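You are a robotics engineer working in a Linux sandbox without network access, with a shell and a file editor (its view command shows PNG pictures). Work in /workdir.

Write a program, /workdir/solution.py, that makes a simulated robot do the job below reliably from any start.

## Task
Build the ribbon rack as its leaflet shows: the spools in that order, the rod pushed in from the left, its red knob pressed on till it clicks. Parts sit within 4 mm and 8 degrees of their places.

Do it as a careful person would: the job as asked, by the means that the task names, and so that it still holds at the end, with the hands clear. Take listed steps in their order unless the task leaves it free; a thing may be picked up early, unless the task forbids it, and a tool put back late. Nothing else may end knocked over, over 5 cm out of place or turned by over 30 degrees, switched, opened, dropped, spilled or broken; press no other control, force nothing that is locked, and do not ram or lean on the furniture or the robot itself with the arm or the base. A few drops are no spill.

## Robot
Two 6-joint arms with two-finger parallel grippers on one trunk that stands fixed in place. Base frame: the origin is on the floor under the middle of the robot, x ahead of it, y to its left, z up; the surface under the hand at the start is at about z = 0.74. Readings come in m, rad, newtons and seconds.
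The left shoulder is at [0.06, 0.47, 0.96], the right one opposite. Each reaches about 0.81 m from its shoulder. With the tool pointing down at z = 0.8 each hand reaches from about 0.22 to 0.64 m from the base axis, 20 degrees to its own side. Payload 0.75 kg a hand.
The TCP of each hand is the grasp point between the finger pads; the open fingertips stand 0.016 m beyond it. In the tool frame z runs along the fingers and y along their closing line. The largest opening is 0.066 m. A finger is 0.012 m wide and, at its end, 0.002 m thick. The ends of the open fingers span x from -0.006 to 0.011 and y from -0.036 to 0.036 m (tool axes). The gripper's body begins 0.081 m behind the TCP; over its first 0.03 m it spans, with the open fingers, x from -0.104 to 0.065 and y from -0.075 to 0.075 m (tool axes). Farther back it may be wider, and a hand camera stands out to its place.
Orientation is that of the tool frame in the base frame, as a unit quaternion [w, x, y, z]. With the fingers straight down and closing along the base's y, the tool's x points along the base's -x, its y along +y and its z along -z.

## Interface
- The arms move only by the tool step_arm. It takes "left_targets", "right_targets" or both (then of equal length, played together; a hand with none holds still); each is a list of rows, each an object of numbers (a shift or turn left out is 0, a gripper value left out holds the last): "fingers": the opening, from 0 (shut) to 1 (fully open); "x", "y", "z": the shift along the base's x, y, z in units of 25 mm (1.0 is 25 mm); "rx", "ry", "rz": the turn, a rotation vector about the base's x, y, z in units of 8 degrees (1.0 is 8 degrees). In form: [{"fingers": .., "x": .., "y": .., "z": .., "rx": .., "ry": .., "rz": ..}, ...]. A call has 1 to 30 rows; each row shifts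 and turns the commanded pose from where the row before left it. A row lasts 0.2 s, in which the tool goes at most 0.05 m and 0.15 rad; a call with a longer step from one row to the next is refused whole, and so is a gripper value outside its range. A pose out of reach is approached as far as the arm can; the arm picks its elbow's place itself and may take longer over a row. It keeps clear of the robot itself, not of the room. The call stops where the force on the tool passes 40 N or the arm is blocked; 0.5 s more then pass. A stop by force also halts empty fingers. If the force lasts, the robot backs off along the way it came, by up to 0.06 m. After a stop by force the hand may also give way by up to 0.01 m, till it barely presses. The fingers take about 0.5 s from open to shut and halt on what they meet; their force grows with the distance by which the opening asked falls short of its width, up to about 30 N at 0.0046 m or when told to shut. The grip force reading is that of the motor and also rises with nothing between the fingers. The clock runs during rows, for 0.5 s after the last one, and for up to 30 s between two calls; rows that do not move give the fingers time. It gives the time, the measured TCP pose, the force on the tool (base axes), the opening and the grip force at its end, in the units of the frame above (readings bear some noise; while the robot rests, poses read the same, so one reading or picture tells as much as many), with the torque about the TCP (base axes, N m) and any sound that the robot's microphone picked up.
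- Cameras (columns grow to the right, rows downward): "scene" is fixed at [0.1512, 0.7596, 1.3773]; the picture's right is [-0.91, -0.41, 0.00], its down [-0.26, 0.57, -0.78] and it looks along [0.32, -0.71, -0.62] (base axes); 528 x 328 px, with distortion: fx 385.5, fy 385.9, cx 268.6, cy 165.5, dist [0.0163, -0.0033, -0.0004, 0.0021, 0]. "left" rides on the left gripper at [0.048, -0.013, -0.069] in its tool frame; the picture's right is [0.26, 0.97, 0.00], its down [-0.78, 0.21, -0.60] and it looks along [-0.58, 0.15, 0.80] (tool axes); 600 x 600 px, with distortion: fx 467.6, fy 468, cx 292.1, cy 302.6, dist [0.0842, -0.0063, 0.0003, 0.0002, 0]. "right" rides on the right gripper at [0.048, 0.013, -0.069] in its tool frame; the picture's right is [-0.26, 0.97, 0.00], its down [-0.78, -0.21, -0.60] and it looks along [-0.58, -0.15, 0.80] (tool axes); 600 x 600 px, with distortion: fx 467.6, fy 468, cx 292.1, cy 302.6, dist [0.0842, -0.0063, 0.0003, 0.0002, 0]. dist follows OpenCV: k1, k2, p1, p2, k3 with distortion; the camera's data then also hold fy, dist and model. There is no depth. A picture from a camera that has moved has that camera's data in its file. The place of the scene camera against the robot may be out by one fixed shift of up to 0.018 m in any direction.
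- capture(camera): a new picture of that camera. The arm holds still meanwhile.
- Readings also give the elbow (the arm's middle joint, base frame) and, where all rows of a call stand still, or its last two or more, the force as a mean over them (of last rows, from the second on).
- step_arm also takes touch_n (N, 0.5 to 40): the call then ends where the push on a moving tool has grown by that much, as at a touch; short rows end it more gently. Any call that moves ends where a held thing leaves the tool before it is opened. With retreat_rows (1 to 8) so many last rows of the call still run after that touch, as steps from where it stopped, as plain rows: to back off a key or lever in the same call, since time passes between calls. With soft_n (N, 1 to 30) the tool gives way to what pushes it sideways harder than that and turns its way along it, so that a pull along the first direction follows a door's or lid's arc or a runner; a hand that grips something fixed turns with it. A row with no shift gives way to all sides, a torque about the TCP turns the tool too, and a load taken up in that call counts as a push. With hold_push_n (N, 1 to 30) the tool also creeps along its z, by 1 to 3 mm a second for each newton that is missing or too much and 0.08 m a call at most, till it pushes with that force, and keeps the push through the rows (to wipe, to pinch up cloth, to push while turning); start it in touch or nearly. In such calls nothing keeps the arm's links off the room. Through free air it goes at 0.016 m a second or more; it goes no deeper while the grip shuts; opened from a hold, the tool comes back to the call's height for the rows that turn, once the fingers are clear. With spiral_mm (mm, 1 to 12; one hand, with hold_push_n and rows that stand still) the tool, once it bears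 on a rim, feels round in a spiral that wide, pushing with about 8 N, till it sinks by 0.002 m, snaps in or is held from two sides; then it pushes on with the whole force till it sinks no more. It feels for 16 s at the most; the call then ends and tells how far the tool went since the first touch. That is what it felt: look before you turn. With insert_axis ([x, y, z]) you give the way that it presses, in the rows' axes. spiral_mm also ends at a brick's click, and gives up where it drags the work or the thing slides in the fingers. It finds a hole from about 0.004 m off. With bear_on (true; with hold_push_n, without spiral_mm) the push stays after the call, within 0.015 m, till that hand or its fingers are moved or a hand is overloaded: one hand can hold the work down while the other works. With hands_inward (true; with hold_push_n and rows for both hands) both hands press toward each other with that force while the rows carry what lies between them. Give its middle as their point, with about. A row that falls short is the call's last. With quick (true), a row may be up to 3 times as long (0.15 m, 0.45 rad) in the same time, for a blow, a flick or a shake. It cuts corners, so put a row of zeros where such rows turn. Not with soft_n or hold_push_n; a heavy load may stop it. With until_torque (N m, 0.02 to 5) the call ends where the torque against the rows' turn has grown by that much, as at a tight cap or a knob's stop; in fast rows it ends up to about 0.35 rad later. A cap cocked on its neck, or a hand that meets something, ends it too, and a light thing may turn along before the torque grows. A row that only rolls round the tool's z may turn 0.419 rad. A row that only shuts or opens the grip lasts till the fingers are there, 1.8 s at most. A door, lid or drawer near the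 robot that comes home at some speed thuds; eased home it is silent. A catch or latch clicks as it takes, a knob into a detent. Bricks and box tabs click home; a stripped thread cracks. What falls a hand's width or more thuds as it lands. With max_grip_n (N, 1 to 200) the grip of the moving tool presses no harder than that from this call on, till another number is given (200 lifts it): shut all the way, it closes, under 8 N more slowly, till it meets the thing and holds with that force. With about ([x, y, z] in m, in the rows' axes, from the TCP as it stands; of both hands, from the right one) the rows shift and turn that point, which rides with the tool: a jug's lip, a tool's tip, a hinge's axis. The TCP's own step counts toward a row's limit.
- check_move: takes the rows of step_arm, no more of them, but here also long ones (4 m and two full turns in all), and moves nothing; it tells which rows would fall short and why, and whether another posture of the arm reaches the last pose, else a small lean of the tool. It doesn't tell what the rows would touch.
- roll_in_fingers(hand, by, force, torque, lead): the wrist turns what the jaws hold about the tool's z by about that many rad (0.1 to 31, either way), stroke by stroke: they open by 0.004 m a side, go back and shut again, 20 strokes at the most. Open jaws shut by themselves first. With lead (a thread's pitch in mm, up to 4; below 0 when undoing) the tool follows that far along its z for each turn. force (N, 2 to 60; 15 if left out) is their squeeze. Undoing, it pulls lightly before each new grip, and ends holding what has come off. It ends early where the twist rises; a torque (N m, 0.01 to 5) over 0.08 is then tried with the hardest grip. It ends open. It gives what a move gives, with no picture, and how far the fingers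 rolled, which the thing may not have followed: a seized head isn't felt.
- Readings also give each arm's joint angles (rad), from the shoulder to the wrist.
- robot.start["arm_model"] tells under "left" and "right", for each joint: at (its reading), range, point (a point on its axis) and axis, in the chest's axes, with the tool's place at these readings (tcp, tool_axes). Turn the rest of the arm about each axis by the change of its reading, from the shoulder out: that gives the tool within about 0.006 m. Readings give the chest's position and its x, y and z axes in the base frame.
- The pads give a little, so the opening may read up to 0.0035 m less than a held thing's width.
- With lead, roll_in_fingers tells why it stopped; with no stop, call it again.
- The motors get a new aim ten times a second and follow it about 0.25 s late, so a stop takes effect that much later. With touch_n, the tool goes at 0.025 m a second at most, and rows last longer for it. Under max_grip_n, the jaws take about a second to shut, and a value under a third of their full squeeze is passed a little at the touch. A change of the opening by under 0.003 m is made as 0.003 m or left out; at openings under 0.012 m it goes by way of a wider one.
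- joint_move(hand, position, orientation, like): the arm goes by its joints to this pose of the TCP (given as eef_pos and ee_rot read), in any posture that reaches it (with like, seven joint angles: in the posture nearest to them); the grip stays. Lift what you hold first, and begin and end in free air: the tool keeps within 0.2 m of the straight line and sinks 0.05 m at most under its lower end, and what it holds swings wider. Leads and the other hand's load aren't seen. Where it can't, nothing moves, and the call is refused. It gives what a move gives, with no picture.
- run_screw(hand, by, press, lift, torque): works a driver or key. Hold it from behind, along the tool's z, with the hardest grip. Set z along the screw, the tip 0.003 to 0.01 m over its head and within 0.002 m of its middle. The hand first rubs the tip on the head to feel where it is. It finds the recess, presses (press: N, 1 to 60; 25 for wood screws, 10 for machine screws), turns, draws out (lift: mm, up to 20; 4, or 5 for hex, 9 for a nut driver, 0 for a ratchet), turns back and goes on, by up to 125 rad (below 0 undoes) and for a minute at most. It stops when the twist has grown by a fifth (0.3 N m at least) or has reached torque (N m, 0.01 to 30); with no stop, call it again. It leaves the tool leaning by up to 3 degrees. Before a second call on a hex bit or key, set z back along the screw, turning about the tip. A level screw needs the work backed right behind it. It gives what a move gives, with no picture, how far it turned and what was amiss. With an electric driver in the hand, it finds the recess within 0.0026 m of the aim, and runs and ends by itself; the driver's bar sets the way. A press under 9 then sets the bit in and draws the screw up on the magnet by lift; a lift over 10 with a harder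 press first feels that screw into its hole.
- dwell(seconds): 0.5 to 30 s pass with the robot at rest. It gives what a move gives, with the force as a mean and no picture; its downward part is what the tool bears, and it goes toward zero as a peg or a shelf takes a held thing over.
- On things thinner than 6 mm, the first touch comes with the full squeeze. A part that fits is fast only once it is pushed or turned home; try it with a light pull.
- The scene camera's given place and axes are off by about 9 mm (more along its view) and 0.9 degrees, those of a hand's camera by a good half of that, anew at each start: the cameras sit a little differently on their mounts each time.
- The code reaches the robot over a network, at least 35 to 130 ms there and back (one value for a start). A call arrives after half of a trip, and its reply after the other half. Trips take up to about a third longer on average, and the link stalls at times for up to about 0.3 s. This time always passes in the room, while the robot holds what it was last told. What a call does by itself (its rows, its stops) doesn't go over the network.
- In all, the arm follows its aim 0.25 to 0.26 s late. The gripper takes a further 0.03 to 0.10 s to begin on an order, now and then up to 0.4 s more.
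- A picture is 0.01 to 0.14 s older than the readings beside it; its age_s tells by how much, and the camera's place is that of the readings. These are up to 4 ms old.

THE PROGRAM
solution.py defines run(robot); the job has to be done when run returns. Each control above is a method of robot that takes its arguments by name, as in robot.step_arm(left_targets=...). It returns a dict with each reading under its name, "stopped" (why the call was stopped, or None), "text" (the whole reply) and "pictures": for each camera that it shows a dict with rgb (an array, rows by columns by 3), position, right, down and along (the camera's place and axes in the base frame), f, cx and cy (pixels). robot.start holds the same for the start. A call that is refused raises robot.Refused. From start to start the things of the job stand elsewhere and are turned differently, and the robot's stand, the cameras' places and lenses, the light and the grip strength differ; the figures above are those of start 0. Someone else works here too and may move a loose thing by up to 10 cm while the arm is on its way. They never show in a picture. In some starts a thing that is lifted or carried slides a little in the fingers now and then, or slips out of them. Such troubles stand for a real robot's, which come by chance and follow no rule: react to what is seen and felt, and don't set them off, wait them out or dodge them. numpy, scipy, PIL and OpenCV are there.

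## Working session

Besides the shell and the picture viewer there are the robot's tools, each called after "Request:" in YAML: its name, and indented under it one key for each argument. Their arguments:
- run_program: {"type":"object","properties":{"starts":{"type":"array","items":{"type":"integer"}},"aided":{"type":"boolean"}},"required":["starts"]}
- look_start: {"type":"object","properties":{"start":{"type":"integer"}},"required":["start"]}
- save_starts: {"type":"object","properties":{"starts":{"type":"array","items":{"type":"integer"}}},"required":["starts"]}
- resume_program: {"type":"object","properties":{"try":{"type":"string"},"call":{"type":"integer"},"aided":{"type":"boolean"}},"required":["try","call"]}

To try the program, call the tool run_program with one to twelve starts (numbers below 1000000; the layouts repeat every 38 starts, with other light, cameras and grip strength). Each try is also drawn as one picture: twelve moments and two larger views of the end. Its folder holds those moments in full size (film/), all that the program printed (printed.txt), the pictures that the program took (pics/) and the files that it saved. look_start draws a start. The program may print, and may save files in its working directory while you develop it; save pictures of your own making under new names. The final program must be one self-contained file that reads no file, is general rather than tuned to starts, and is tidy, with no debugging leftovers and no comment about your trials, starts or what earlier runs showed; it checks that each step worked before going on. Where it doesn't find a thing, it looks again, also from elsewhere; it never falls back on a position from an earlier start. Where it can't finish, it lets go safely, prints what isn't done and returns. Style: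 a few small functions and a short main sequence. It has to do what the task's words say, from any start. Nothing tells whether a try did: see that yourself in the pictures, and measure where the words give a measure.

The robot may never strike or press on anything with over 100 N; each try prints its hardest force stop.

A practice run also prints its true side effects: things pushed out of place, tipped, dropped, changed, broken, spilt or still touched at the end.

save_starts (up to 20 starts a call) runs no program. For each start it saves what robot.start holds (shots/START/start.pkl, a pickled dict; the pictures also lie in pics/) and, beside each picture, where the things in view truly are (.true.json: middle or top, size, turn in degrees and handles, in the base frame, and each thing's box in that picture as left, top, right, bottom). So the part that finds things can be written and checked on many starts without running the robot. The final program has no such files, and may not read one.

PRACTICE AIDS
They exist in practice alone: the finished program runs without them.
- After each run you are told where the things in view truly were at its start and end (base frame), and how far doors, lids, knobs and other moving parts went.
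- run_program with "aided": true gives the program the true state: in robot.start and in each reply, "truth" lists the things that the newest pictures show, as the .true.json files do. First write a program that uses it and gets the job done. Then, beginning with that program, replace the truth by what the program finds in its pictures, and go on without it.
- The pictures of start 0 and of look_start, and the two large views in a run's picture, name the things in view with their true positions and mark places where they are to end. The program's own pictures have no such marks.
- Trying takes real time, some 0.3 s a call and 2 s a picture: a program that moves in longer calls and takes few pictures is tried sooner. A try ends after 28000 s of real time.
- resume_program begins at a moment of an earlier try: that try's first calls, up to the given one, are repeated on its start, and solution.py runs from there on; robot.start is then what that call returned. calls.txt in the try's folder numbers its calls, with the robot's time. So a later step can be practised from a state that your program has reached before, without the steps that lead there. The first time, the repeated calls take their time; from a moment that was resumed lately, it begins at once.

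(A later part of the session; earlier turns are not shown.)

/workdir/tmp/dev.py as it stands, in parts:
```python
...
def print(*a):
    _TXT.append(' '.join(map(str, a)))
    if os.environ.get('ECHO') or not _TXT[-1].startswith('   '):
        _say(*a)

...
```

```bash
cd /workdir; cat src/c_vision.py; cat tmp/dev.py tmp/main_drop.py tmp/ed.py
```

```text
# ---------------------------------------------------------------- pictures

CELL = 0.0025
GRID = np.dstack(np.meshgrid(np.arange(0.15, 0.72, CELL), np.arange(-0.55, 0.65, CELL), indexing='ij'))


def sample(image, pixels):
    values = cv2.remap(np.float32(image), np.float32(pixels).reshape(len(pixels), -1, 2), None, cv2.INTER_LINEAR)
    return values.reshape(pixels.shape[:-1] + image.shape[2:])


def classify(rgb, log):
    """The index in COLOURS of each pixel; the table top serves as the reference for light and colour cast."""
    tint = np.dstack([log[..., 0] - log[..., 1], log[..., 1] - log[..., 2], log.mean(2)])
    usual = np.array([0.16, 0.33, 5.0])
    table = (abs(tint - usual) < (0.09, 0.11, 0.6)).all(2) & (rgb[..., 0] < 250)
    tint -= np.median(np.r_[tint[table], [usual] * 1000], 0)
    clipped = (rgb > 250) & (True, True, False)
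    costs = []
    for colour in np.float32(list(COLOURS.values())):
        off = (tint - colour[:3]) / colour[3:]
        off[clipped & (off < 0)] = 0
        costs.append(np.einsum('ijk,ijk->ij', off, off) + 2 * np.log(colour[3:].prod()))
    return np.argmin(costs, 0)


class View:
    """A hand camera's picture, undistorted and with its pixels sorted by colour."""

    def __init__(self, picture):
        self.focus = np.array([picture['f'], picture.get('fy', picture['f'])])
        self.centre = np.array([picture['cx'], picture['cy']])
        lens = np.r_[np.c_[np.diag(self.focus), self.centre], [(0, 0, 1)]], np.array(picture.get('dist', [0.0] * 5))
        self.rgb = cv2.undistort(picture['rgb'], *lens)
        filled = cv2.undistort(np.ones(self.rgb.shape[:2], np.float32), *lens)
        self.valid = cv2.erode(filled, np.ones((7, 7)), borderValue=0) > 0.99
        self.log = np.log(cv2.GaussianBlur(np.float32(self.rgb), (0, 0), 0.8) + 12)
        self.classes = classify(self.rgb, self.log)

    def pixels(self, points):
        return points[..., :2] / np.maximum(points[..., 2:], 1e-3) * self.focus + self.centre

    def rays(self, pixels):
        return np.c_[(pixels - self.centre) / self.focus, np.ones(len(pixels))]

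    def shows(self, colour):
        return self.valid & (self.classes == list(COLOURS).index(colour))

    def mask(self, colour):
        """1 where the colour shows, -1 where another does, 0 on fingers, in deep shade, on gloss and outside."""
        unclear = ~self.valid | self.shows('black') | self.shows('white') & (colour == 'brown')
        return np.float32(np.where(self.shows(colour), 1, unclear - 1.0))

    def from_above(self, image, camera, z):
        """An image of this view, laid on the GRID at height z."""
        return sample(image, self.pixels(carry(inv(camera), np.insert(GRID, 2, z, 2))))

    def table_top(self, camera):
        """The cells of the GRID that lie within the table's edges, as far as this view shows them."""
        bare = cv2.erode(self.from_above(self.shows('table'), camera, TABLE), np.ones((5, 5))) > 0.5
        return paint(np.zeros(bare.shape), [np.argwhere(bare)[:, ::-1]]) > 0 if bare.any() else bare


def paint(image, outlines, value=1):
    for points in outlines:
        cv2.fillConvexPoly(image, cv2.convexHull(np.int32(np.clip(points, -9000, 9000) * 16)), value, shift=4)
    return image


class Edges:
    """The visible edge samples of a shape whose pose in the camera's frame is T."""

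    def __init__(self, view, shape, T, screens):
        eye = inv(T)[:3, 3]
        index, outline = shape.seen_from(eye)
        points = carry(T, shape.points[index])
        keep = (points[:, 2] > 0.02) & (sample(view.valid, view.pixels(points)) > 0.99)
        for screen, S in screens:
            keep[keep] = ~screen.hides(inv(S)[:3, 3], carry(inv(S), points[keep]), grow=1.2 * MM)
        self.view, self.share, self.count = view, keep.mean(), keep.sum()
        index, points, self.outline = index[keep], points[keep], outline[keep]
        self.pixels = view.pixels(points)
        self.along, outward = (view.pixels(points + 1e-4 * way[index] @ T[:3, :3].T) - self.pixels
                               for way in (shape.along, shape.one + shape.two))
        self.along = unit(self.along)
        self.across = self.along[:, ::-1] * (1, -1)
        self.across[dot(self.across, outward) < 0] *= -1
        self.rim = self.outline & ~shape.hides(eye, carry(inv(T), view.rays(self.pixels + 3 * self.across)))
        self.zoom = np.maximum(1, 0.14 / points[:, 2])
        scaled = self.across * view.focus / points[:, 2:]
        pull = np.c_[scaled, -dot(scaled, points[:, :2]) / points[:, 2]] @ T[:3, :3]
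        self.slopes = np.c_[pull, np.cross(shape.points[index], pull), self.outline]

    def profile(self, image, steps, aside=0):
        return sample(image, (self.pixels + aside * self.along)[:, None] + steps[..., None] * self.across[:, None])

    def by_colour(self, mask, reach):
        """Offsets in pixels to the nearest border of the mask, and their weights."""
        steps = np.linspace(-3, 3, 49)
        width = min(6, max(2, round(40 / reach)))
        sums = np.pad(self.profile(mask, steps * reach), [(0, 0), (width + 1, width)], 'edge').cumsum(1) / width
        inside = sums[:, width:-width - 1] - sums[:, :-2 * width - 1]
        outside = sums[:, 2 * width + 1:] - sums[:, width + 1:-width]
        border = np.minimum(inside, -outside)
        best = ((border + 0.3 * (inside - outside)) * np.exp(-steps ** 2 / 8)).argmax(1)
        return steps[best] * reach, np.clip(border[np.arange(self.count), best] * 1.5 - 0.2, 0, 1) * self.rim

    def by_contrast(self, reach):
        """Offsets in pixels to the nearest clear step in brightness or hue, and their weights."""
        grid = np.linspace(-3, 3, 25)
        steps = grid * reach * self.zoom[:, None]
        step = sum(side * self.profile(self.view.log, steps + side, aside)
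                   for side in (-1, 1) for aside in (-1.5, 0, 1.5)) / 3
        strength = np.sqrt(dot(step, step) + 24 * step.var(-1))
        before, here, after = strength[:, :-2], strength[:, 1:-1], strength[:, 2:]
        peaks = (here > before) & (here >= after)
        best = (peaks * np.minimum(here, 0.6 * here ** 0.5) * np.exp(-grid[1:-1] ** 2 / 4.5)).argmax(1)
        before, here, after, peak, offset = (x[np.arange(self.count), best]
                                             for x in (before, here, after, peaks, steps[:, 1:]))
        offset += np.clip((after - before) / np.maximum(2 * here - before - after, 1e-6), -1, 1) * reach * self.zoom / 8
        return offset, np.clip((here - 0.06) / 0.2, 0, 1) * peak


class Fit:
    """A shape's pose in a view, refined from a guess with a given covariance.

    outline tells how much of the visible outline the picture bears out in the right colour, detail how much of
    all visible edges, apart how much of the outline stands against another colour, and share how much of the
    shape is in view. match sums it up; gloss at a grazing angle hides the colour, but not the edges.
    """

    def __init__(self, view, shape, colour, guess, spread, screens=()):
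        self.pose = guess
        self.match = self.outline = self.detail = self.apart = self.share = self.surprise = 0
        mask, prior = view.mask(colour), inv(block_diag(spread, 0.6 ** 2))
        start = None
        for reach in (30, 30, 22, 15, 15, 10, 7, 5, 3, 2, 1.5, 1, 1):
            if start is not None and reach > start:
                continue
            edges = Edges(view, shape, self.pose, screens)
            if edges.rim.sum() < 12:
                return
            if start is None:
                start = max(3, 2 * np.sqrt(dot(edges.slopes[:, :6] @ spread, edges.slopes[:, :6]).mean()))
                if reach > start:
                    continue
            offsets, weights = edges.by_colour(mask, reach) if reach > 3 else edges.by_contrast(reach)
            scale = reach * (1 if reach > 3 else edges.zoom)
            gone, step = np.r_[between(guess, self.pose), 0], np.zeros(7)
            for slack in (1.5, 0.6, 0.6, 0.6):
                weight = weights / (1 + ((offsets - edges.slopes @ step) / (slack * scale)) ** 2) / (2 * scale) ** 2
                covariance = inv(edges.slopes.T * weight @ edges.slopes + prior)
                step = covariance @ (edges.slopes.T * weight @ offsets - prior @ gone)
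            self.pose = self.pose @ twist(step[:6])
        on_edge = (abs(offsets - edges.slopes @ step) < 1.3 * scale) & (weights > 0.1)
        inside = edges.profile(mask, np.array([-4.0, -3.0])).max(1)[edges.rim]
        self.outline = (on_edge[edges.rim] & (inside >= 0)).mean() * min(1, 3 * (inside > 0).mean())
        self.detail, self.share = on_edge.mean(), edges.share
        area = mask[paint(np.zeros_like(mask), [view.pixels(carry(self.pose, solid)) for solid in shape.solids]) > 0]
        self.match = max(self.outline, (self.detail - 0.2) * ((area > 0).sum() > (area < 0).sum() / 3))
        self.apart = (edges.profile(mask, np.array([4.0]))[edges.rim] <= 0).mean()
        self.spread = covariance[:6, :6]

    def merit(self):
        return (self.match + self.detail) / 2 - self.surprise / 100


def candidates(view, camera, part, riders, rest, area):
    """Poses on the table at which a part and those that ride on it fill a patch of their colours, the best first."""
    kind, eye, level = part.kind, camera[:3, 3], rest[2, 3]
    solids = kind.shape.solids + [carry(rider.local, solid) for rider in riders for solid in rider.kind.shape.solids]
    half, tile = int(1.2 * norm(kind.shape.corners, axis=1).max() / CELL) + 12, 40
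    above = view.from_above(np.max([view.mask(one.colour) for one in [part] + riders], 0), camera, level)
    around = 36 + int(np.ptp(kind.shape.corners, axis=0)[:2].min() / CELL)
    ground = view.shows('table') | view.shows('blue') & (part.fell is not None)
    on_table = cv2.blur(view.from_above(ground, camera, level), (around, around)) > 0.1
    on_table &= area & view.table_top(camera) & (GRID[..., 0] < 0.635)
    padded, found = np.pad(above, half), []
    for corner in np.mgrid[:above.shape[0]:tile, :above.shape[1]:tile].reshape(2, -1).T:
        cells = np.s_[corner[0]:corner[0] + tile, corner[1]:corner[1] + tile]
        if (on_table[cells] & (above[cells] > 0)).sum() < 12:
            continue
        centre = GRID[0, 0] + (corner + tile / 2) * CELL
        for yaw in range(0, 360, 4 if half > 55 else 15):
            T = pose(np.r_[centre, 0]) @ turn('z', yaw) @ rest
            rays = [carry(T, solid) - eye for solid in solids]
            shadows = [((p * (level - eye[2]) / p[:, 2:] + eye)[:, :2] - centre)[:, ::-1] / CELL + half for p in rays]
            inside = paint(np.zeros((2 * half + 1,) * 2, np.float32), shadows)
            ring = cv2.dilate(inside, np.ones((7, 7))) - inside
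            patch = padded[corner[0]:, corner[1]:][:tile + 2 * half, :tile + 2 * half]
            scores = cv2.matchTemplate(patch, inside / inside.sum() - ring / max(1, ring.sum()), cv2.TM_CCORR)
            scores *= on_table[cells]
            T[:2, 3] = GRID[cells].reshape(-1, 2)[scores.argmax()]
            if scores.max() > 0.8:
                found.append((scores.max(), T))
    distinct = []
    for _, T in sorted(found, key=lambda item: -item[0]):
        if all(norm((T - other)[:3, 3]) > 0.03 or kind.misturn(inv(T) @ other) > 40 * DEG for other in distinct):
            distinct.append(T)
    return distinct[:8]


# ================================================================ development harness
import pickle, time, os
np.set_printoptions(precision=2, suppress=True, linewidth=220)
_LOG = []
_say = print
_TXT = []


def print(*a):
    _TXT.append(' '.join(map(str, a)))
    if os.environ.get('ECHO') or not _TXT[-1].startswith('   '):
        _say(*a)

_STATE = dict(n=0, clock=0, truth=[], t0=time.time())


class _Robot:
    def __init__(s, r):
        s.r, s.start, s.Refused = r, r.start, r.Refused
        _LOG.append(('start', {}, s.strip(r.start)))

    def strip(s, reply):
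        out = {k: v for k, v in reply.items() if k != 'pictures'}
        out['pictures'] = {c: {**p, 'rgb': cv2.imencode('.png', p['rgb'])[1]} for c, p in reply.get('pictures', {}).items() if c != 'scene'}
        return out

    def __getattr__(s, name):
        def call(**kw):
            if _STATE['clock'] > globals().get('LIMIT', 1700):
                raise SystemError('dev time limit')
            reply = getattr(s.r, name)(**kw)
            _LOG.append((name, kw, s.strip(reply)))
            _STATE['clock'] = reply.get('clock', _STATE['clock'])
            if reply.get('truth') is not None and name == 'capture':
                _STATE['truth'] = reply['truth']
            if reply.get('stopped') or 'out of reach' in reply['text'] or reply.get('heard'):
                print('!!', len(_LOG) - 1, name, reply.get('stopped'), [l for l in reply['text'].split('\n') if not l.startswith(('left', 'right', 'chest', 'clock'))])
            return reply
        return call


_CENTRE = {id(BASE): ((0, 0, 22), 'ribbon rack base'), id(PLATE): ((-18.5, 0, -12), 'end plate'), id(BAR): ((0, 0, 0), 'measuring bar'),
           id(SPOOL): ((0, 0, 0), 'ribbon spool'), id(ROD): ((0, -96, 0), 'ribbon rod'), id(KNOB): ((0, 0, 0), 'rod knob')}


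def _err(part):
    if part.local is None:
        return ''
    c, name = _CENTRE[id(part.kind)]
    p = carry(part.pose, np.array([c]) * MM)[0]
    ts = [t for t in _STATE['truth'] if t['name'] == name]
    y = part.pose[:3, 1]
    out = 'at %s yaw %.1f' % ((p * 1e3).round(1), np.degrees(np.arctan2(y[1], y[0])))
    if ts:
        t = min(ts, key=lambda t: norm(t['centre'] - p))
        out += ' ERR %s (yaw %s tilt %s)' % (((p - t['centre']) * 1e3).round(1), t['yaw'], t['tilt'])
    return out


def _draw(view):
    if not hasattr(view, 'im'):
        view.im = np.clip(view.rgb[..., ::-1] * (215 / np.percentile(view.rgb, 97)), 0, 255).astype(np.uint8).copy()
    return view.im


_view_init = View.__init__
_VIEWS = []


def _view(self, picture):
    _view_init(self, picture)
    self.n = len(_LOG) - 1
    self.tag = ''
    _flush()
    _VIEWS.append(self)


def _flush():
    while _VIEWS:
        v = _VIEWS.pop()
        im = _draw(v)[::-1, ::-1].copy()
        cv2.putText(im, f'{v.n} {v.tag}', (4, 18), 0, 0.55, (255, 255, 255), 1)
        cv2.imwrite(f'ov_{_STATE["n"]:03d}.jpg', im, [cv2.IMWRITE_JPEG_QUALITY, 88])
        _STATE['n'] += 1


View.__init__ = _view
_fit_init = Fit.__init__
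_LAST = {}


def _fit(self, view, shape, colour, guess, spread, screens=()):
    t = time.time()
    _fit_init(self, view, shape, colour, guess, spread, screens)
    _LAST.update(fit=self, match=self.outline, guess=guess, dt=time.time() - t)
    self.m0, self.guess, self.args = self.match, guess, (view, shape, self.pose, screens)
    if colour == 'black':
        print('   fingers match %.2f' % self.match, between(guess, self.pose) * ([1e3] * 3 + [57.3] * 3))


Fit.__init__ = _fit
_observe = Bench.observe


def _obs(self, arm, view, part, *a, **k):
    f = _observe(self, arm, view, part, *a, **k)
    if f.share:
        col = (0, 255, 0) if f.match > 0.65 else (0, 255, 255) if f.match else (0, 0, 255)
        for u in Edges(*f.args).pixels:
            cv2.circle(_draw(view), tuple(np.round(u * 8).astype(int)), 5, col, -1, cv2.LINE_AA, 3)
        view.tag += f'{part.name.split()[0]}:{f.m0:.2f} '
        print('   ov%d #%d %s %-16s %s m %.2f d %.2f sh %.2f su %.0f step %s %s' % (_STATE['n'], view.n, arm.side[0], part.name, 'ok' if f.match else 'NO', f.m0, f.detail, f.share, f.surprise,
              (between(f.guess, f.pose) * ([1e3] * 3 + [57.3] * 3)).round(1), _err(part)))
    return f


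Bench.observe = _obs


def _trace(name, show=lambda *a, **k: ''):
    f = globals()[name]

    def g(*a, **k):
        print('   == %s #%d t=%.0f %s' % (name, len(_LOG) - 1, _STATE['clock'], show(*a, **k)))
        return f(*a, **k)
    globals()[name] = g


def _tilt(T):
    return 'tcp %s yaw %.0f tilt %.0f lean %.0f' % ((T[:3, 3] * 1e3).round(0), heading_of(-T[:3, 0]), -np.arcsin(T[2, 0]) / DEG, np.arcsin(T[2, 1]) / DEG)


_trace('grasp', lambda b, arm, part, i, *a: f'{arm.side} {part.name} w {part.kind.widths[i]} ' + _tilt(part.pose @ part.kind.grips[i]))
_trace('verify')
_trace('recover')
for _n in ('put', 'set_down', 'thread', 'press'):
    if _n in globals():
        _trace(_n, lambda b, leg: f'{leg.arm.side} {leg.part.name} ' + _tilt(leg.tool()))
_run = run


def run(robot):
    try:
        _run(_Robot(robot))
    finally:
        _flush()
        open('log.txt', 'w').write('\n'.join(_TXT) + '\n')
        pickle.dump(_LOG, open('log.pkl', 'wb'))
        print('calls', len(_LOG), 'clock', _STATE['clock'], 'real', round(time.time() - _STATE['t0']), 'cpu', round(time.process_time()))


def _frames(b):
    return [b.left, b.right, b.left.camera, b.right.camera, b.base] + b.parts


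def _dump(b):
    fs = _frames(b)
    state = [{k: (('frame', fs.index(v)) if isinstance(v, Frame) else v) for k, v in f.__dict__.items()
              if k not in ('belief', 'robot', 'kind', 'block', 'place')} for f in fs]
    pickle.dump(dict(frames=state, spread=b.belief.spread, bare=b.bare, start=_LOG[0][2], offset=_OFF[0]), open('ck_%03d.pkl' % (len(_LOG) - 1 + _OFF[0]), 'wb'))


def _restore(b):
    d = pickle.load(open(RESUME, 'rb'))
    fs = _frames(b)
    for f, s in zip(fs, d['frames']):
        f.__dict__.update({k: fs[v[1]] if isinstance(v, tuple) and v[:1] == ('frame',) else v for k, v in s.items()})
    b.belief.spread[:], b.bare = d['spread'], d['bare']


_OFF = [0]
RESUME = globals().get('RESUME')
if RESUME:
    Bench.survey = _restore
    _OFF[0] = int(RESUME[-7:-4])
    _robot_init = _Robot.__init__

    def _ri(s, r):
        st = pickle.load(open(RESUME, 'rb'))['start']
        s.r, s.Refused = r, r.Refused
        s.start = {**st, 'pictures': {c: {**p, 'rgb': cv2.imdecode(p['rgb'], 1)} for c, p in st['pictures'].items()}}
        _LOG.append(('start', {}, st))
    _Robot.__init__ = _ri
_locate = Bench.locate


def _loc(b, part):
    print('   == locate #%d t=%.0f %s' % (len(_LOG) - 1, _STATE['clock'], part.name))
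    _dump(b)
    return _locate(b, part)


Bench.locate = _loc


# ---- dev: emulated drops and moved things
LIMIT = 3000
_send0, _locate0 = Arm.send, Bench.locate
_D = {}


def _setup(bench):
    if not _D:
        rng = np.random.default_rng(int(bench.robot.start['pictures']['left']['rgb'].astype(np.int64).sum()))
        order = rng.permutation(9)
        _D.update(rng=rng, drop={bench.parts[i]: int(rng.integers(1, 5)) for i in order[:NDROP]}, move={bench.parts[i] for i in order[NDROP:NDROP + NMOVE]}, bench=bench)
        print('PLAN drop', {p.name: k for p, k in _D['drop'].items()}, 'move', [p.name for p in _D['move']])


def _send(self, rows, touching=False, opening=None):
    part = self.load
    if part is not None and part in _D.get('drop', {}) and opening is None and self.opening > 0.003 and not (part.kind is ROD and _D['bench'].parts[-1].handled):
        near = norm((inv(_D['bench'].base.pose @ part.place) @ part.pose)[:3, 3] / MM - part.kind.entry) < 16
        if _D['drop'][part] <= 0 or near:
            del _D['drop'][part]
            k = int(_D['rng'].integers(0, len(rows))) if not near else 0
            _send0(self, rows[:k] or [{}], False)
            tipped = 0
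            if not near and carry(part.pose, part.kind.shape.corners)[:, 2].min() > TABLE + 0.02 and part.kind not in (BAR, ROD):
                for _ in range(20):
                    tipped = _D['rng'].uniform(25, 45) * _D['rng'].choice([-1, 1])
                    T = shift(z=15) @ self.pose @ turn('x', tipped)
                    if np.isfinite(self.strain(T)) and T[2, 3] > TABLE + 0.07:
                        _send0(self, self.rows(self.line(T, 15)))
                        break
                    tipped = 0
            low = carry(part.pose, part.kind.shape.corners)[:, 2].min()
            print('DROP', part.name, 'at', (part.middle() * 1e3).round(), 'rel base', ((part.middle() - _D['bench'].base.middle()) * 1e3).round(), 'low', round((low - TABLE) * 1e3), 'tipped', round(tipped))
            _send0(self, [{}, {}], True, self.opening + 0.005)
            _send0(self, [{}], True, 0)
            raise Trouble('emulated drop')
        _D['drop'][part] -= 1
    return _send0(self, rows, touching, opening)


def _locate1(bench, part):
    _setup(bench)
    _locate0(bench, part)
    if part in _D['move'] and not part.handled:
        _D['move'].discard(part)
        a = _D['rng'].uniform(0, 6.28)
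        d = _D['rng'].uniform(20, 90) * np.array([np.cos(a), np.sin(a)])
        print('MOVE', part.name, d.round())
        c = pose(part.middle())
        part.suppose(shift(*d) @ c @ turn('z', _D['rng'].uniform(-25, 25)) @ inv(c) @ part.pose, 1, 1)


Arm.send, Bench.locate = _send, _locate1
NDROP, NMOVE = 3, 1
import os
def path(f): return f if f.startswith('/') else '/workdir/'+f if '/' in f else '/workdir/src/'+f
def sub(f,a,b):
    f=path(f)
    s=open(f).read(); assert s.count(a)==1,(f,a[:60],s.count(a)); open(f,'w').write(s.replace(a,b))
def cut(f,a,b,new):
    f=path(f)
    s=open(f).read(); i=s.index(a); j=s.index(b,i+1) if b else len(s); open(f,'w').write(s[:i]+new+s[j:])
```

```bash
cd /workdir; ls runs | grep -E "^03[3-6]" | tr '\n' ' '; echo; ls runs/035_*3066* | head -20; cat runs/035_*3066*/printed.txt; echo ----; cat runs/035_*3068*/printed.txt; cat tmp/pp.py
```

```text
033_start2052 033_start2054 033_start2055 033_start2060 033_start2062 033_start2067 033_start2069 033_start2073 033_start2081 033_start2090 033_start2092 033_start2105 034_start2062 035_start3058 035_start3059 035_start3060 035_start3061 035_start3062 035_start3063 035_start3064 035_start3065 035_start3066 035_start3067 035_start3068 035_start3069 036_start3066 036_start3068 
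calls.txt
film
film.png
pics
printed.txt
solution.py
Trouble: the left arm stopped: stopped in row 7 (left hand): the held thing left the tool; the commanded pose is now the measured one
The measuring bar was not seen in its place.
Trouble: the measuring bar is not where it was expected
The right end plate was not seen in its place.
Trouble: the measuring bar was not found
The left end plate was not seen in its place.
Trouble: no hand can get at the left end plate
Trouble: no hand can get at the left end plate
Trouble: no hand can get at the left end plate
Trouble: no hand can get at the left end plate
Trouble: no hand can get at the left end plate
Not seen in place: left end plate, measuring bar, rod, knob
----
Trouble: the left arm stopped: stopped in row 7 (left hand): the held thing left the tool; the commanded pose is now the measured one
Trouble: the measuring bar is not where it was expected
The measuring bar was not seen in its place.
The measuring bar was not seen in its place.
The measuring bar was not seen in its place.
The measuring bar was not seen in its place.
Not seen in place: measuring bar
"""pp.py RUN "[numbers]" cols scale [crop]: the program's own pictures"""
import sys, glob, cv2, numpy as np
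run=sys.argv[1]; calls=eval(sys.argv[2]); cols=int(sys.argv[3]); sc=float(sys.argv[4])
x0,y0,w,h=eval(sys.argv[5]) if len(sys.argv)>5 else (0,0,600,600)
ims=[]
for c in calls:
    f=glob.glob(f'../runs/{run}/pics/{c:03d}_*.png')[0]
    im=cv2.imread(f)[::-1,::-1]
    im=np.clip(im*(225/np.percentile(im,97)),0,255).astype(np.uint8)
    im=cv2.resize(im[y0:y0+h,x0:x0+w],None,fx=sc,fy=sc,interpolation=cv2.INTER_AREA if sc<1 else cv2.INTER_CUBIC)
    cv2.putText(im,f.split('/')[-1][:-4],(4,18),0,0.6,(0,0,255),2); ims.append(im)
while len(ims)%cols: ims.append(ims[0]*0)
cv2.imwrite('a.png',np.vstack([np.hstack(ims[i:i+cols]) for i in range(0,len(ims),cols)]))
```

```bash
cd /workdir; for r in runs/033_* runs/036_*; do echo $r; awk '/== put .*measuring bar/{f=1} f&&/feed|down|on rim/{printf "%s |", $0} f&&/== verify/{f=0; g=1} g&&/lies measuring/{print ""; print $0; g=0}' $r/log.txt | sed -e 's/  */ /g' -e 's/feed //g' | cut -c1-700; done
```

```text
runs/033_start2052
 [ 1.8 -1.6 33. ] | [-1.4 1.5 29.9] | [-1.4 1.3 28.2] | [-2.6 2.4 24.8] | [-1.7 1.3 21.8] | [-0.3 0.2 18.2] | [ 0.1 -0. 15.3] | [ 0.4 -0.3 12.3] | [ 1.6 -1.2 11.5] | [ 1.7 -1.2 11.4] | [ 1.8 -1.4 11.2] | down [ 2.4 -1. 8.9] 9.3 | [ 2.3 -1. 10.9] | [ 1.3 -1.4 11.3] | [ 1.3 -1.4 11. ] | [ 1.2 -0.8 6.3] | [ 1.6 -1.5 6.4] | [ 1.7 -1.9 6.3] | down [ 2.6 -0.7 4.5] 11.9 |on rim measuring bar [ 2.6 -0.7 4.5] | [ 0.7 1.2 27.2] | [-0.6 -0.8 26.1] | [-0.6 -0.5 25.8] | [ 0.5 -1.9 25.5] | [-2.1 -0.3 22.6] | [-0.7 4.3 18.4] | [ 0.1 2.2 16.3] | [-0.1 1.4 16.2] | [-0.6 0.9 16. ] | [-0.6 1.1 12.1] | [-0.3 0.2 6.7] | [-0.1 -1. 4.4] | [-0.1 -0.8 1.7] | [ 0.1 -1. 1.6] | [ 0.1 -1.2 1.6] | down [ 0.6 -0.7 -0.3] 0
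 lies measuring bar [ 0.6 0.3 -0.6 -0.5 -1.5 -0.1]
runs/033_start2054
 [-0.9 -1.9 30.8] | [ 0.8 0.6 28.2] | [ 1.3 2.1 24.7] | [ 0.3 2.5 22.4] | [ 0.6 1.3 19.9] | [ 0.8 -0.3 19.5] | [ 0.5 -0.2 17.1] | [ 0.8 -0.5 15.5] | [ 0.9 -1.2 13.6] | [-0.1 0.3 11.6] | [0.7 0.3 6.9] | [ 0.4 -0.3 3.4] | [ 0.6 -0.3 1.2] | [ 0.7 -0.4 1.1] | [ 0.7 -0.4 1.1] | down [-0.2 -0.9 -0.9] -0.4 |
 lies measuring bar [ 0.3 -1.9 -2.5 -0.2 0. 0.4]
runs/033_start2055
 [ 1.7 -2.9 34.7] | [-1.4 2.3 28.4] | [-1.2 3.6 26.9] | [ 0.5 2. 23.5] | [-0.8 0.8 21.4] | [-0.3 0.3 19.5] | [-0.2 0.3 16.3] | [ 0.8 -0.8 13.7] | [ 0.2 -1.6 10.1] | [-0.4 -1. 6.3] | [-0.2 -1.4 5.8] | [ 0.6 -1.7 5.6] | [ 0.8 -1.8 5.5] | [ 0.9 -1.8 5.5] | down [ 0.7 -2.3 3.5] 3.8 | [ 0.7 -2.3 5.5] | [ 0.3 -1.6 5.4] | [ 0.4 -1.6 5.1] | [ 0.3 -1.4 1.1] | [ 0.4 -1.5 1.1] | [ 0.4 -1.6 1.1] | down [ 0.9 -1.3 -0.2] 0.2 |
 lies measuring bar [ 0.4 0.1 -0.1 -0. -0.3 0.1]
runs/033_start2060
 [ 1.6 1.8 34.3] | [-1.1 -1.1 31.7] | [-0.7 -2.4 28.7] | [-0.5 -1.9 25.3] | [-1.3 -0.2 23.3] | [-1.1 -0.1 20.6] | [-0.8 0.7 18.3] | [-0.1 0.6 16.1] | [ 0.9 1.5 15.8] | [ 1. -0.3 15.4] | [ 2. -0.1 14.9] | [ 0.3 -1.3 12.6] | [-0.9 -0.6 7.3] | [-0.3 0.2 2.7] | [0. 0.6 2.3] | [-0.1 0.7 1.6] | [-0.1 0.7 1.6] | [0. 0.8 1.6] | down [ 0.4 1. -0.7] -0.0 |
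 lies measuring bar [ 0.4 0.6 -0.5 0.8 -2.7 0.3]
runs/033_start2062
 [ 1.1 2.3 33.4] | [-0.7 -1.3 29. ] | [-1.1 -2.5 27.3] | [ 0. -1. 24.1] | [ 0.1 -1.3 21.3] | [ 0.3 -0.8 18. ] | [ 0. 0.1 14.2] | [ 1.3 1.1 12.1] | [1.2 1.5 9.9] | [1.4 2. 9.5] | [1.8 2. 9.1] | [2. 2.1 9. ] | down [1.9 2. 7.8] 12.7 |on rim measuring bar [1.9 2. 7.8] | [ 0.9 -2.2 25.9] | [-0.5 2.2 27.4] | [-0.7 3.1 27.7] | [-1.2 1.7 23.9] | [-0.1 1.4 23.4] | [-0.3 0.8 23.2] | [ 0.6 0.4 22.5] | [ 0.3 -0.6 19.4] | [ 0. -1.9 15.2] | [-0. -2.4 10.5] | [ 0.3 -1.8 7.5] | [ 0.4 -1.3 7.2] | [ 0.6 -0.7 7.2] | down [ 0.6 -1.1 4.8] 5.1 | [ 0.6 -1.1 6.8] | [0.5 0.5 4.2] | [-0.1 0.2 1.9] | [-0. 0.4 1.9] | [0.1 0.5 1.9] | down [0.4 1. 0.1] 0.3 |
 lies measuring bar [ 0.2 0.6 -0.6 0.5 -2.5 0.5]
runs/033_start2067
 [ 1.9 -0.5 32.2] | [ 0.3 -0.3 30.4] | [-0.8 -0.5 27.8] | [-1.9 0.1 24.8] | [-0.4 1.4 22.3] | [ 0.4 1.6 19.6] | [ 0.3 1.3 17.1] | [-0.4 0.4 16.7] | [-0. 0.2 13.5] | [ 0.5 -0.4 11.2] | [ 0.5 -1.1 10.9] | [ 0.3 -1.2 8. ] | [ 0.7 -1.6 3.4] | down [ 0.7 -0.6 -0.5] -0.4 |
 lies measuring bar [ 1.5 -0.1 -0.3 -0.3 -5. 0.2]
runs/033_start2069
 [-1.7 -1.8 27. ] | [ 1.7 1.2 24.9] | [ 2.2 0.7 22.2] | [ 1.9 -0.4 19.3] | [ 1.8 -0.3 18.3] | [ 0.6 -0.8 15.7] | [ 0.2 -0.5 15.6] | [ 0.3 0.8 16.2] | [ 0.1 0.6 15.2] | [ 0. 0.7 14.8] | [ 0.8 1.2 14.7] | [ 0.7 1. 14.2] | [ 0.5 0.6 12.8] | [0.1 0.4 6.4] | [0.3 0. 1.9] | [0.3 0.1 1.8] | down [-0.1 0.3 -1. ] -0.7 |
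 lies measuring bar [ 0. 0.6 -0.6 0.3 -2.6 0.3]
runs/033_start2073
 [ 0.9 -2.6 32.7] | [-0.5 0.6 30.6] | [ 0. 0.4 28.3] | [ 0.4 0.9 25.8] | [ 0.3 1.3 23. ] | [-0.4 0.5 20.4] | [-0.2 0.3 18.2] | [-1.1 0.6 14.6] | [-0.5 -0.6 12.3] | [-0. -1.5 9.7] | [ 0.2 -0.8 3.6] | [ 0.4 -0.7 1. ] | down [ 0.3 -0.5 -0.8] -0.4 |
 lies measuring bar [ 0.4 0. -0.4 0.2 -4.1 0.2]
runs/033_start2081
 [ 0.5 -1.3 32.1] | [-1. -0.5 31.9] | [-0.1 0.6 28.8] | [ 0.8 2.1 24.8] | [-0.1 1.8 21.9] | [-1.3 0.3 20.3] | [-1.8 -0.5 17.7] | [ 0.7 -0.9 16.8] | [ 1.2 0.3 16.1] | [ 1. 0.3 16. ] | [ 1.8 -0.7 16.5] | [-0.3 0.2 14.8] | [-0.3 -0.8 11.3] | [-0.6 -1.3 6.8] | [-0.3 -1.3 6.3] | [-0.2 -1.3 6. ] | [-0.1 -1.4 5.8] | down [ 1.3 -1. -1. ] -0.8 |
 lies measuring bar [-0.1 0.2 -0.5 -0.1 -0.7 -0. ]
runs/033_start2090
 [ 1.2 -1.9 33.8] | [-1.8 2. 27.8] | [-1.1 1.5 26. ] | [-1.9 2. 23.6] | [-1.3 1.4 20.6] | [ 0. 0.4 17.6] | [ 2.1 -0.5 16.5] | [ 1.1 -0.3 16.6] | [ 1.9 -1.2 16.9] | [ 0.1 0.2 14.6] | [ 0.3 0. 14.2] | [-0.3 0.5 10.9] | [-1.3 0.3 10.3] | [-0.1 -0.8 7.6] | [ 0.2 -0.9 7.3] | [ 0.5 -0.9 5.6] | down [ 0.6 0.4 -1. ] -0.4 |
 lies measuring bar [ 0.4 -0. -0.5 -0.1 0.2 0.3]
runs/033_start2092
 [ 2.5 -0.6 31.4] | [-1.1 0.7 29.7] | [-3.3 1.4 26.1] | [-2. -0.2 23.3] | [-1.9 -0.1 21.3] | [-1. -1.2 19.9] | [ 0.4 -2.9 18.7] | [-0.4 -0. 14.3] | [ 0.1 0.7 11.7] | [ 0.4 0.4 11.3] | [ 0.4 0.1 11. ] | [-0.2 -0.1 4.1] | [-0.3 -0.7 1.8] | [-0.3 -0.8 1.8] | [-0.3 -0.9 1.8] | down [ 0.5 -2.4 0.1] 0.4 |
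 lies measuring bar [ 0.2 0.1 -0.1 0.3 0.4 0.2]
runs/033_start2105
 [ 2.6 -2. 32.5] | [ 0.2 1. 31.8] | [-2.8 2.8 26.6] | [-2. 1.4 23.7] | [-0.9 0.3 20.8] | [-0.6 0.1 18.8] | [-0.5 -0. 16. ] | [-0.2 -0.4 12.6] | [ 0.4 -1.4 11. ] | [ 0.4 -1.6 10.7] | [ 0.1 -2.2 6.4] | [ 0.2 -2. 3.5] | [ 0.4 -2. 1.5] | [ 0.4 -2. 1.5] | [ 0.5 -2.1 1.5] | down [ 1.7 -1.7 -0.8] -0.6 |
 lies measuring bar [ 1.3 -0.1 -0.2 -0.2 -4.2 0.3]
runs/036_start3066
 [ 0.9 -0.2 29.9] | [-2.2 0.1 26.3] | [-1.4 0.1 24.2] | [-1.4 0.7 21.4] | [-0.3 0.4 18.6] | [ 0.3 0.2 16.6] | [ 0.5 0. 14.3] | [ 1.1 0.3 11.7] | [1. 0.2 6.8] | [ 0.8 -0.2 2.2] | [ 1.4 -0.4 1.2] | down [ 0.5 0.7 -0.7] -0.7 |
 lies measuring bar [ 0.6 0.1 -0.9 -0.3 1.1 0.1]
runs/036_start3068
 [ 0.3 -1.1 32.9] | [-1. 0.1 30. ] | [ 0.2 1.1 28.1] | [ 0.7 1. 26.4] | [ 1.1 1. 24.2] | [-0.5 0. 21.7] | [-0.6 -0.4 19.1] | [-1.4 0.7 15.6] | [-0.8 0.1 15.3] | [-0.5 -1.2 13.6] | [-0.5 0.1 10.2] | [ 0.8 -0.3 6.1] | [0.6 0. 1.3] | [ 1. -0.4 1.2] | [ 0.8 -0.6 1.2] | down [ 0.5 0.3 -1.2] -0.9 |
 lies measuring bar [ 1.1 -0.2 -0. -0.3 -3.3 0.2]
```

```bash
cd /workdir; grep -l "left the tool" runs/*/printed.txt | while read f; do echo "$f: $(grep -c 'left the tool' $f) $(grep -m1 -B2 'left the tool' $f | tr '\n' '|' | cut -c1-260)"; done; ls runs | cut -c1-3 | uniq -c | tr '\n' ' '; head -c 1500 runs/035_start3066/calls.txt
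```

```text
runs/026_start1057/printed.txt: 2 on rim pink spool [ 1.4  3.7 23.9]|on rim pink spool [-0.6 -0.9 20.7]|!! 564 step_arm stopped in row 1 (right hand): the held thing left the tool; the commanded pose is now the measured one ['stopped in row 1 (right hand): the held thing left the tool; the com
runs/028_start1090/printed.txt: 1 DROP right end plate at [487.   7. 811.] rel base [ -6. -84.  48.] low 36 tipped 0|Trouble: emulated drop|!! 110 step_arm stopped in row 17 (right hand): the held thing left the tool; the commanded pose is now the measured one ['stopped in row 17 (right hand):
runs/028_start1095/printed.txt: 1 DROP right end plate at [532. -46. 809.] rel base [-10. -85.  46.] low 34 tipped 0|Trouble: emulated drop|!! 173 step_arm stopped in row 8 (right hand): the held thing left the tool; the commanded pose is now the measured one ['stopped in row 8 (right hand): t
runs/035_start3066/printed.txt: 1 Trouble: the left arm stopped: stopped in row 7 (left hand): the held thing left the tool; the commanded pose is now the measured one|
runs/035_start3068/printed.txt: 1 Trouble: the left arm stopped: stopped in row 7 (left hand): the held thing left the tool; the commanded pose is now the measured one|
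      1 002       1 004       1 005       1 006       1 007       2 008       1 009       1 010       4 011       1 012       1 013       1 014       1 015       1 016       3 017       1 018       1 019       1 020       6 021       1 022       4 024      12 025      12 026      12 027      12 028      12 029       3 030       1 031       1 032      12 033       1 034      12 035       2 036 1 0.1 s capture
2 8.1 s capture
3 12.4 s step_arm
4 14.8 s step_arm
5 15.0 s capture
6 23.2 s step_arm
7 23.3 s capture
8 30.9 s step_arm
9 31.0 s capture
10 38.6 s step_arm
11 38.7 s capture
12 51.7 s step_arm
13 57.0 s step_arm
14 57.1 s capture
15 63.2 s step_arm
16 63.3 s capture
17 70.4 s step_arm
18 70.5 s capture
19 75.1 s step_arm
20 75.2 s capture
21 81.0 s step_arm
22 87.5 s step_arm
23 87.6 s capture
24 90.0 s step_arm
25 90.1 s capture
26 91.3 s step_arm
27 92.1 s step_arm
28 93.0 s step_arm
29 93.8 s step_arm
30 94.7 s step_arm
31 95.5 s step_arm
32 96.3 s step_arm
33 97.2 s step_arm
34 98.0 s step_arm
35 98.9 s step_arm
36 99.8 s step_arm
37 100.6 s step_arm
38 101.5 s step_arm
39 102.3 s step_arm
40 103.3 s step_arm
41 105.5 s step_arm
42 110.3 s step_arm
43 115.2 s step_arm
44 115.3 s capture
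45 116.0 s capture
46 119.4 s step_arm
47 119.5 s capture
48 120.1 s capture
49 121.2 s step_arm
50 122.1 s step_arm
51 123.0 s step_arm
52 123.8 s step_arm
53 124.6 s step_arm
54 125.5 s step_arm
55 126.3 s step_arm
56 127.2 s step_arm
57 128.0 s step_arm
58 128.8 s step_arm
59 129.7 s step_arm
60 130.5 s step_arm
61 131.3 s step_arm
62 132.2 s step_arm
63 133.0 s step_arm
64 133.9 s step_arm
65 134.7 s step_arm
66 134.9 s capture
67 135.4 s capture
68 136.7 s step_arm
69 138.5 s step_arm
70 140.8 s step_arm
71 142.6 s step_arm
72 142.8 s capture
73 148.1 s step_arm
74 152.1 s step_arm
75 152.3 s capture
76 157.9 s step_arm
77 158.0 s capture
78 160.2 s step_arm
79 160.3
```

```bash
cd /workdir; cat > tmp/hs.py <<'E'
import re,glob,sys,numpy as np,collections
L=collections.defaultdict(list);D=collections.defaultdict(list)
for f in [f for r in sys.argv[1:] for f in glob.glob(f'runs/{r}_*/log.txt')]:
    cur=None
    for l in open(f):
        m=re.match(r'\s+lies (.*?) \[(.*)\]',l)
        if m:
            v=np.array(m[2].split(),float); k=m[1].split()[-1]
            L[k].append((v[2]+abs(np.radians(v[3]))*{'bar':100,'rod':100}.get(k,7),np.hypot(*v[:2])))
        m=re.match(r'\s+== (\w+) #\d+ t=\d+ \w+ (.*?) tcp',l)
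        if m: cur=(m[1],m[2].split()[-1])
        m=re.match(r'\s+down \[(.*)\] (\S+)',l)
        if m and cur: D[cur[1]].append(float(m[2]))
for k,v in L.items():
    v=np.array(v); print('lies',k,len(v),'h',np.percentile(v[:,0],[0,5,50,95]).round(1),np.sort(v[:,0])[-8:].round(1),'xy',np.sort(v[:,1])[-6:].round(1))
for k,v in D.items():
    v=np.array(v); print('down',k,len(v),np.percentile(v,[0,5,50]).round(1),np.sort(v[v>1]).round(1))
E
python3 tmp/hs.py 033 036 030 031 032 034 025 024
```

```text
lies plate 398 h [-1.7 -0.8 -0.2  0.2] [0.4 0.4 0.4 0.4 0.5 0.5 0.5 0.6] xy [1.2 1.2 1.2 1.5 1.6 5.5]
lies bar 151 h [-3.1 -1.8 -0.2  0.7] [0.7 0.8 0.9 0.9 0.9 1.  1.  2.4] xy [2.2 2.3 2.3 2.3 2.4 2.8]
lies spool 527 h [-1.4 -0.3  0.9  2.2] [2.7 2.7 2.8 2.8 3.  3.1 3.2 3.2] xy [2.1 2.2 2.2 2.3 2.4 2.5]
lies rod 53 h [-0.3 -0.2  0.1  0.6] [0.4 0.5 0.5 0.5 0.5 0.6 0.6 0.6] xy [0.6 0.7 0.7 0.8 0.8 0.9]
lies knob 26 h [-0.5 -0.2  0.2  0.5] [0.4 0.4 0.4 0.4 0.4 0.4 0.5 0.6] xy [0.4 0.5 0.5 0.6 0.6 0.7]
down plate 60 [-1.2 -1.  -0.4] [11.1 15. ]
down bar 37 [-1.3 -1.1 -0.4] [ 2.7  3.   3.   3.8  5.1  9.3 10.3 10.3 11.9 12.7 15.2]
down spool 110 [-0.5 -0.1  0.6] [1.1 1.1 1.1 1.2 1.3 1.3 1.4 1.4 1.5 1.5 1.5 1.5 1.6 1.7 1.7 1.7 1.7 1.8
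 1.8 1.8 1.8 1.9 2.  2.2 2.5 2.5 2.6 2.7 2.7 5.3 5.5 5.8]
```

```bash
cd /workdir/tmp; ls ../runs/035_start3068/pics | sed -n 30,70p | tr '\n' ' '; python3 pp.py 035_start3068 "[38,39,40,41,42,43,44,45]" 4 0.66
```

```text
035_right.png 056_right.json 056_right.png 064_right.json 064_right.png 068_left.json 068_left.png 071_left.json 071_left.png 095_right.json 095_right.png 096_left.json 096_left.png 098_right.json 098_right.png 099_left.json 099_left.png 1000_left.json 1000_left.png 1003_right.json 1003_right.png 1005_right.json 1005_right.png 1025_left.json 1025_left.png 1026_right.json 1026_right.png 1029_left.json 1029_left.png 1031_left.json 1031_left.png 1049_right.json 1049_right.png 1076_left.json 1076_left.png 1077_right.json 1077_right.png 1080_left.json 1080_left.png 1082_left.json 1082_left.png Traceback (most recent call last):
  File "/workdir/tmp/pp.py", line 7, in <module>
    f=glob.glob(f'../runs/{run}/pics/{c:03d}_*.png')[0]
      ~~~~~~~~~~~~~~~~~~~~~~~~~~~~~~~~~~~~~~~~~~~~~~^^^
IndexError: list index out of range
```

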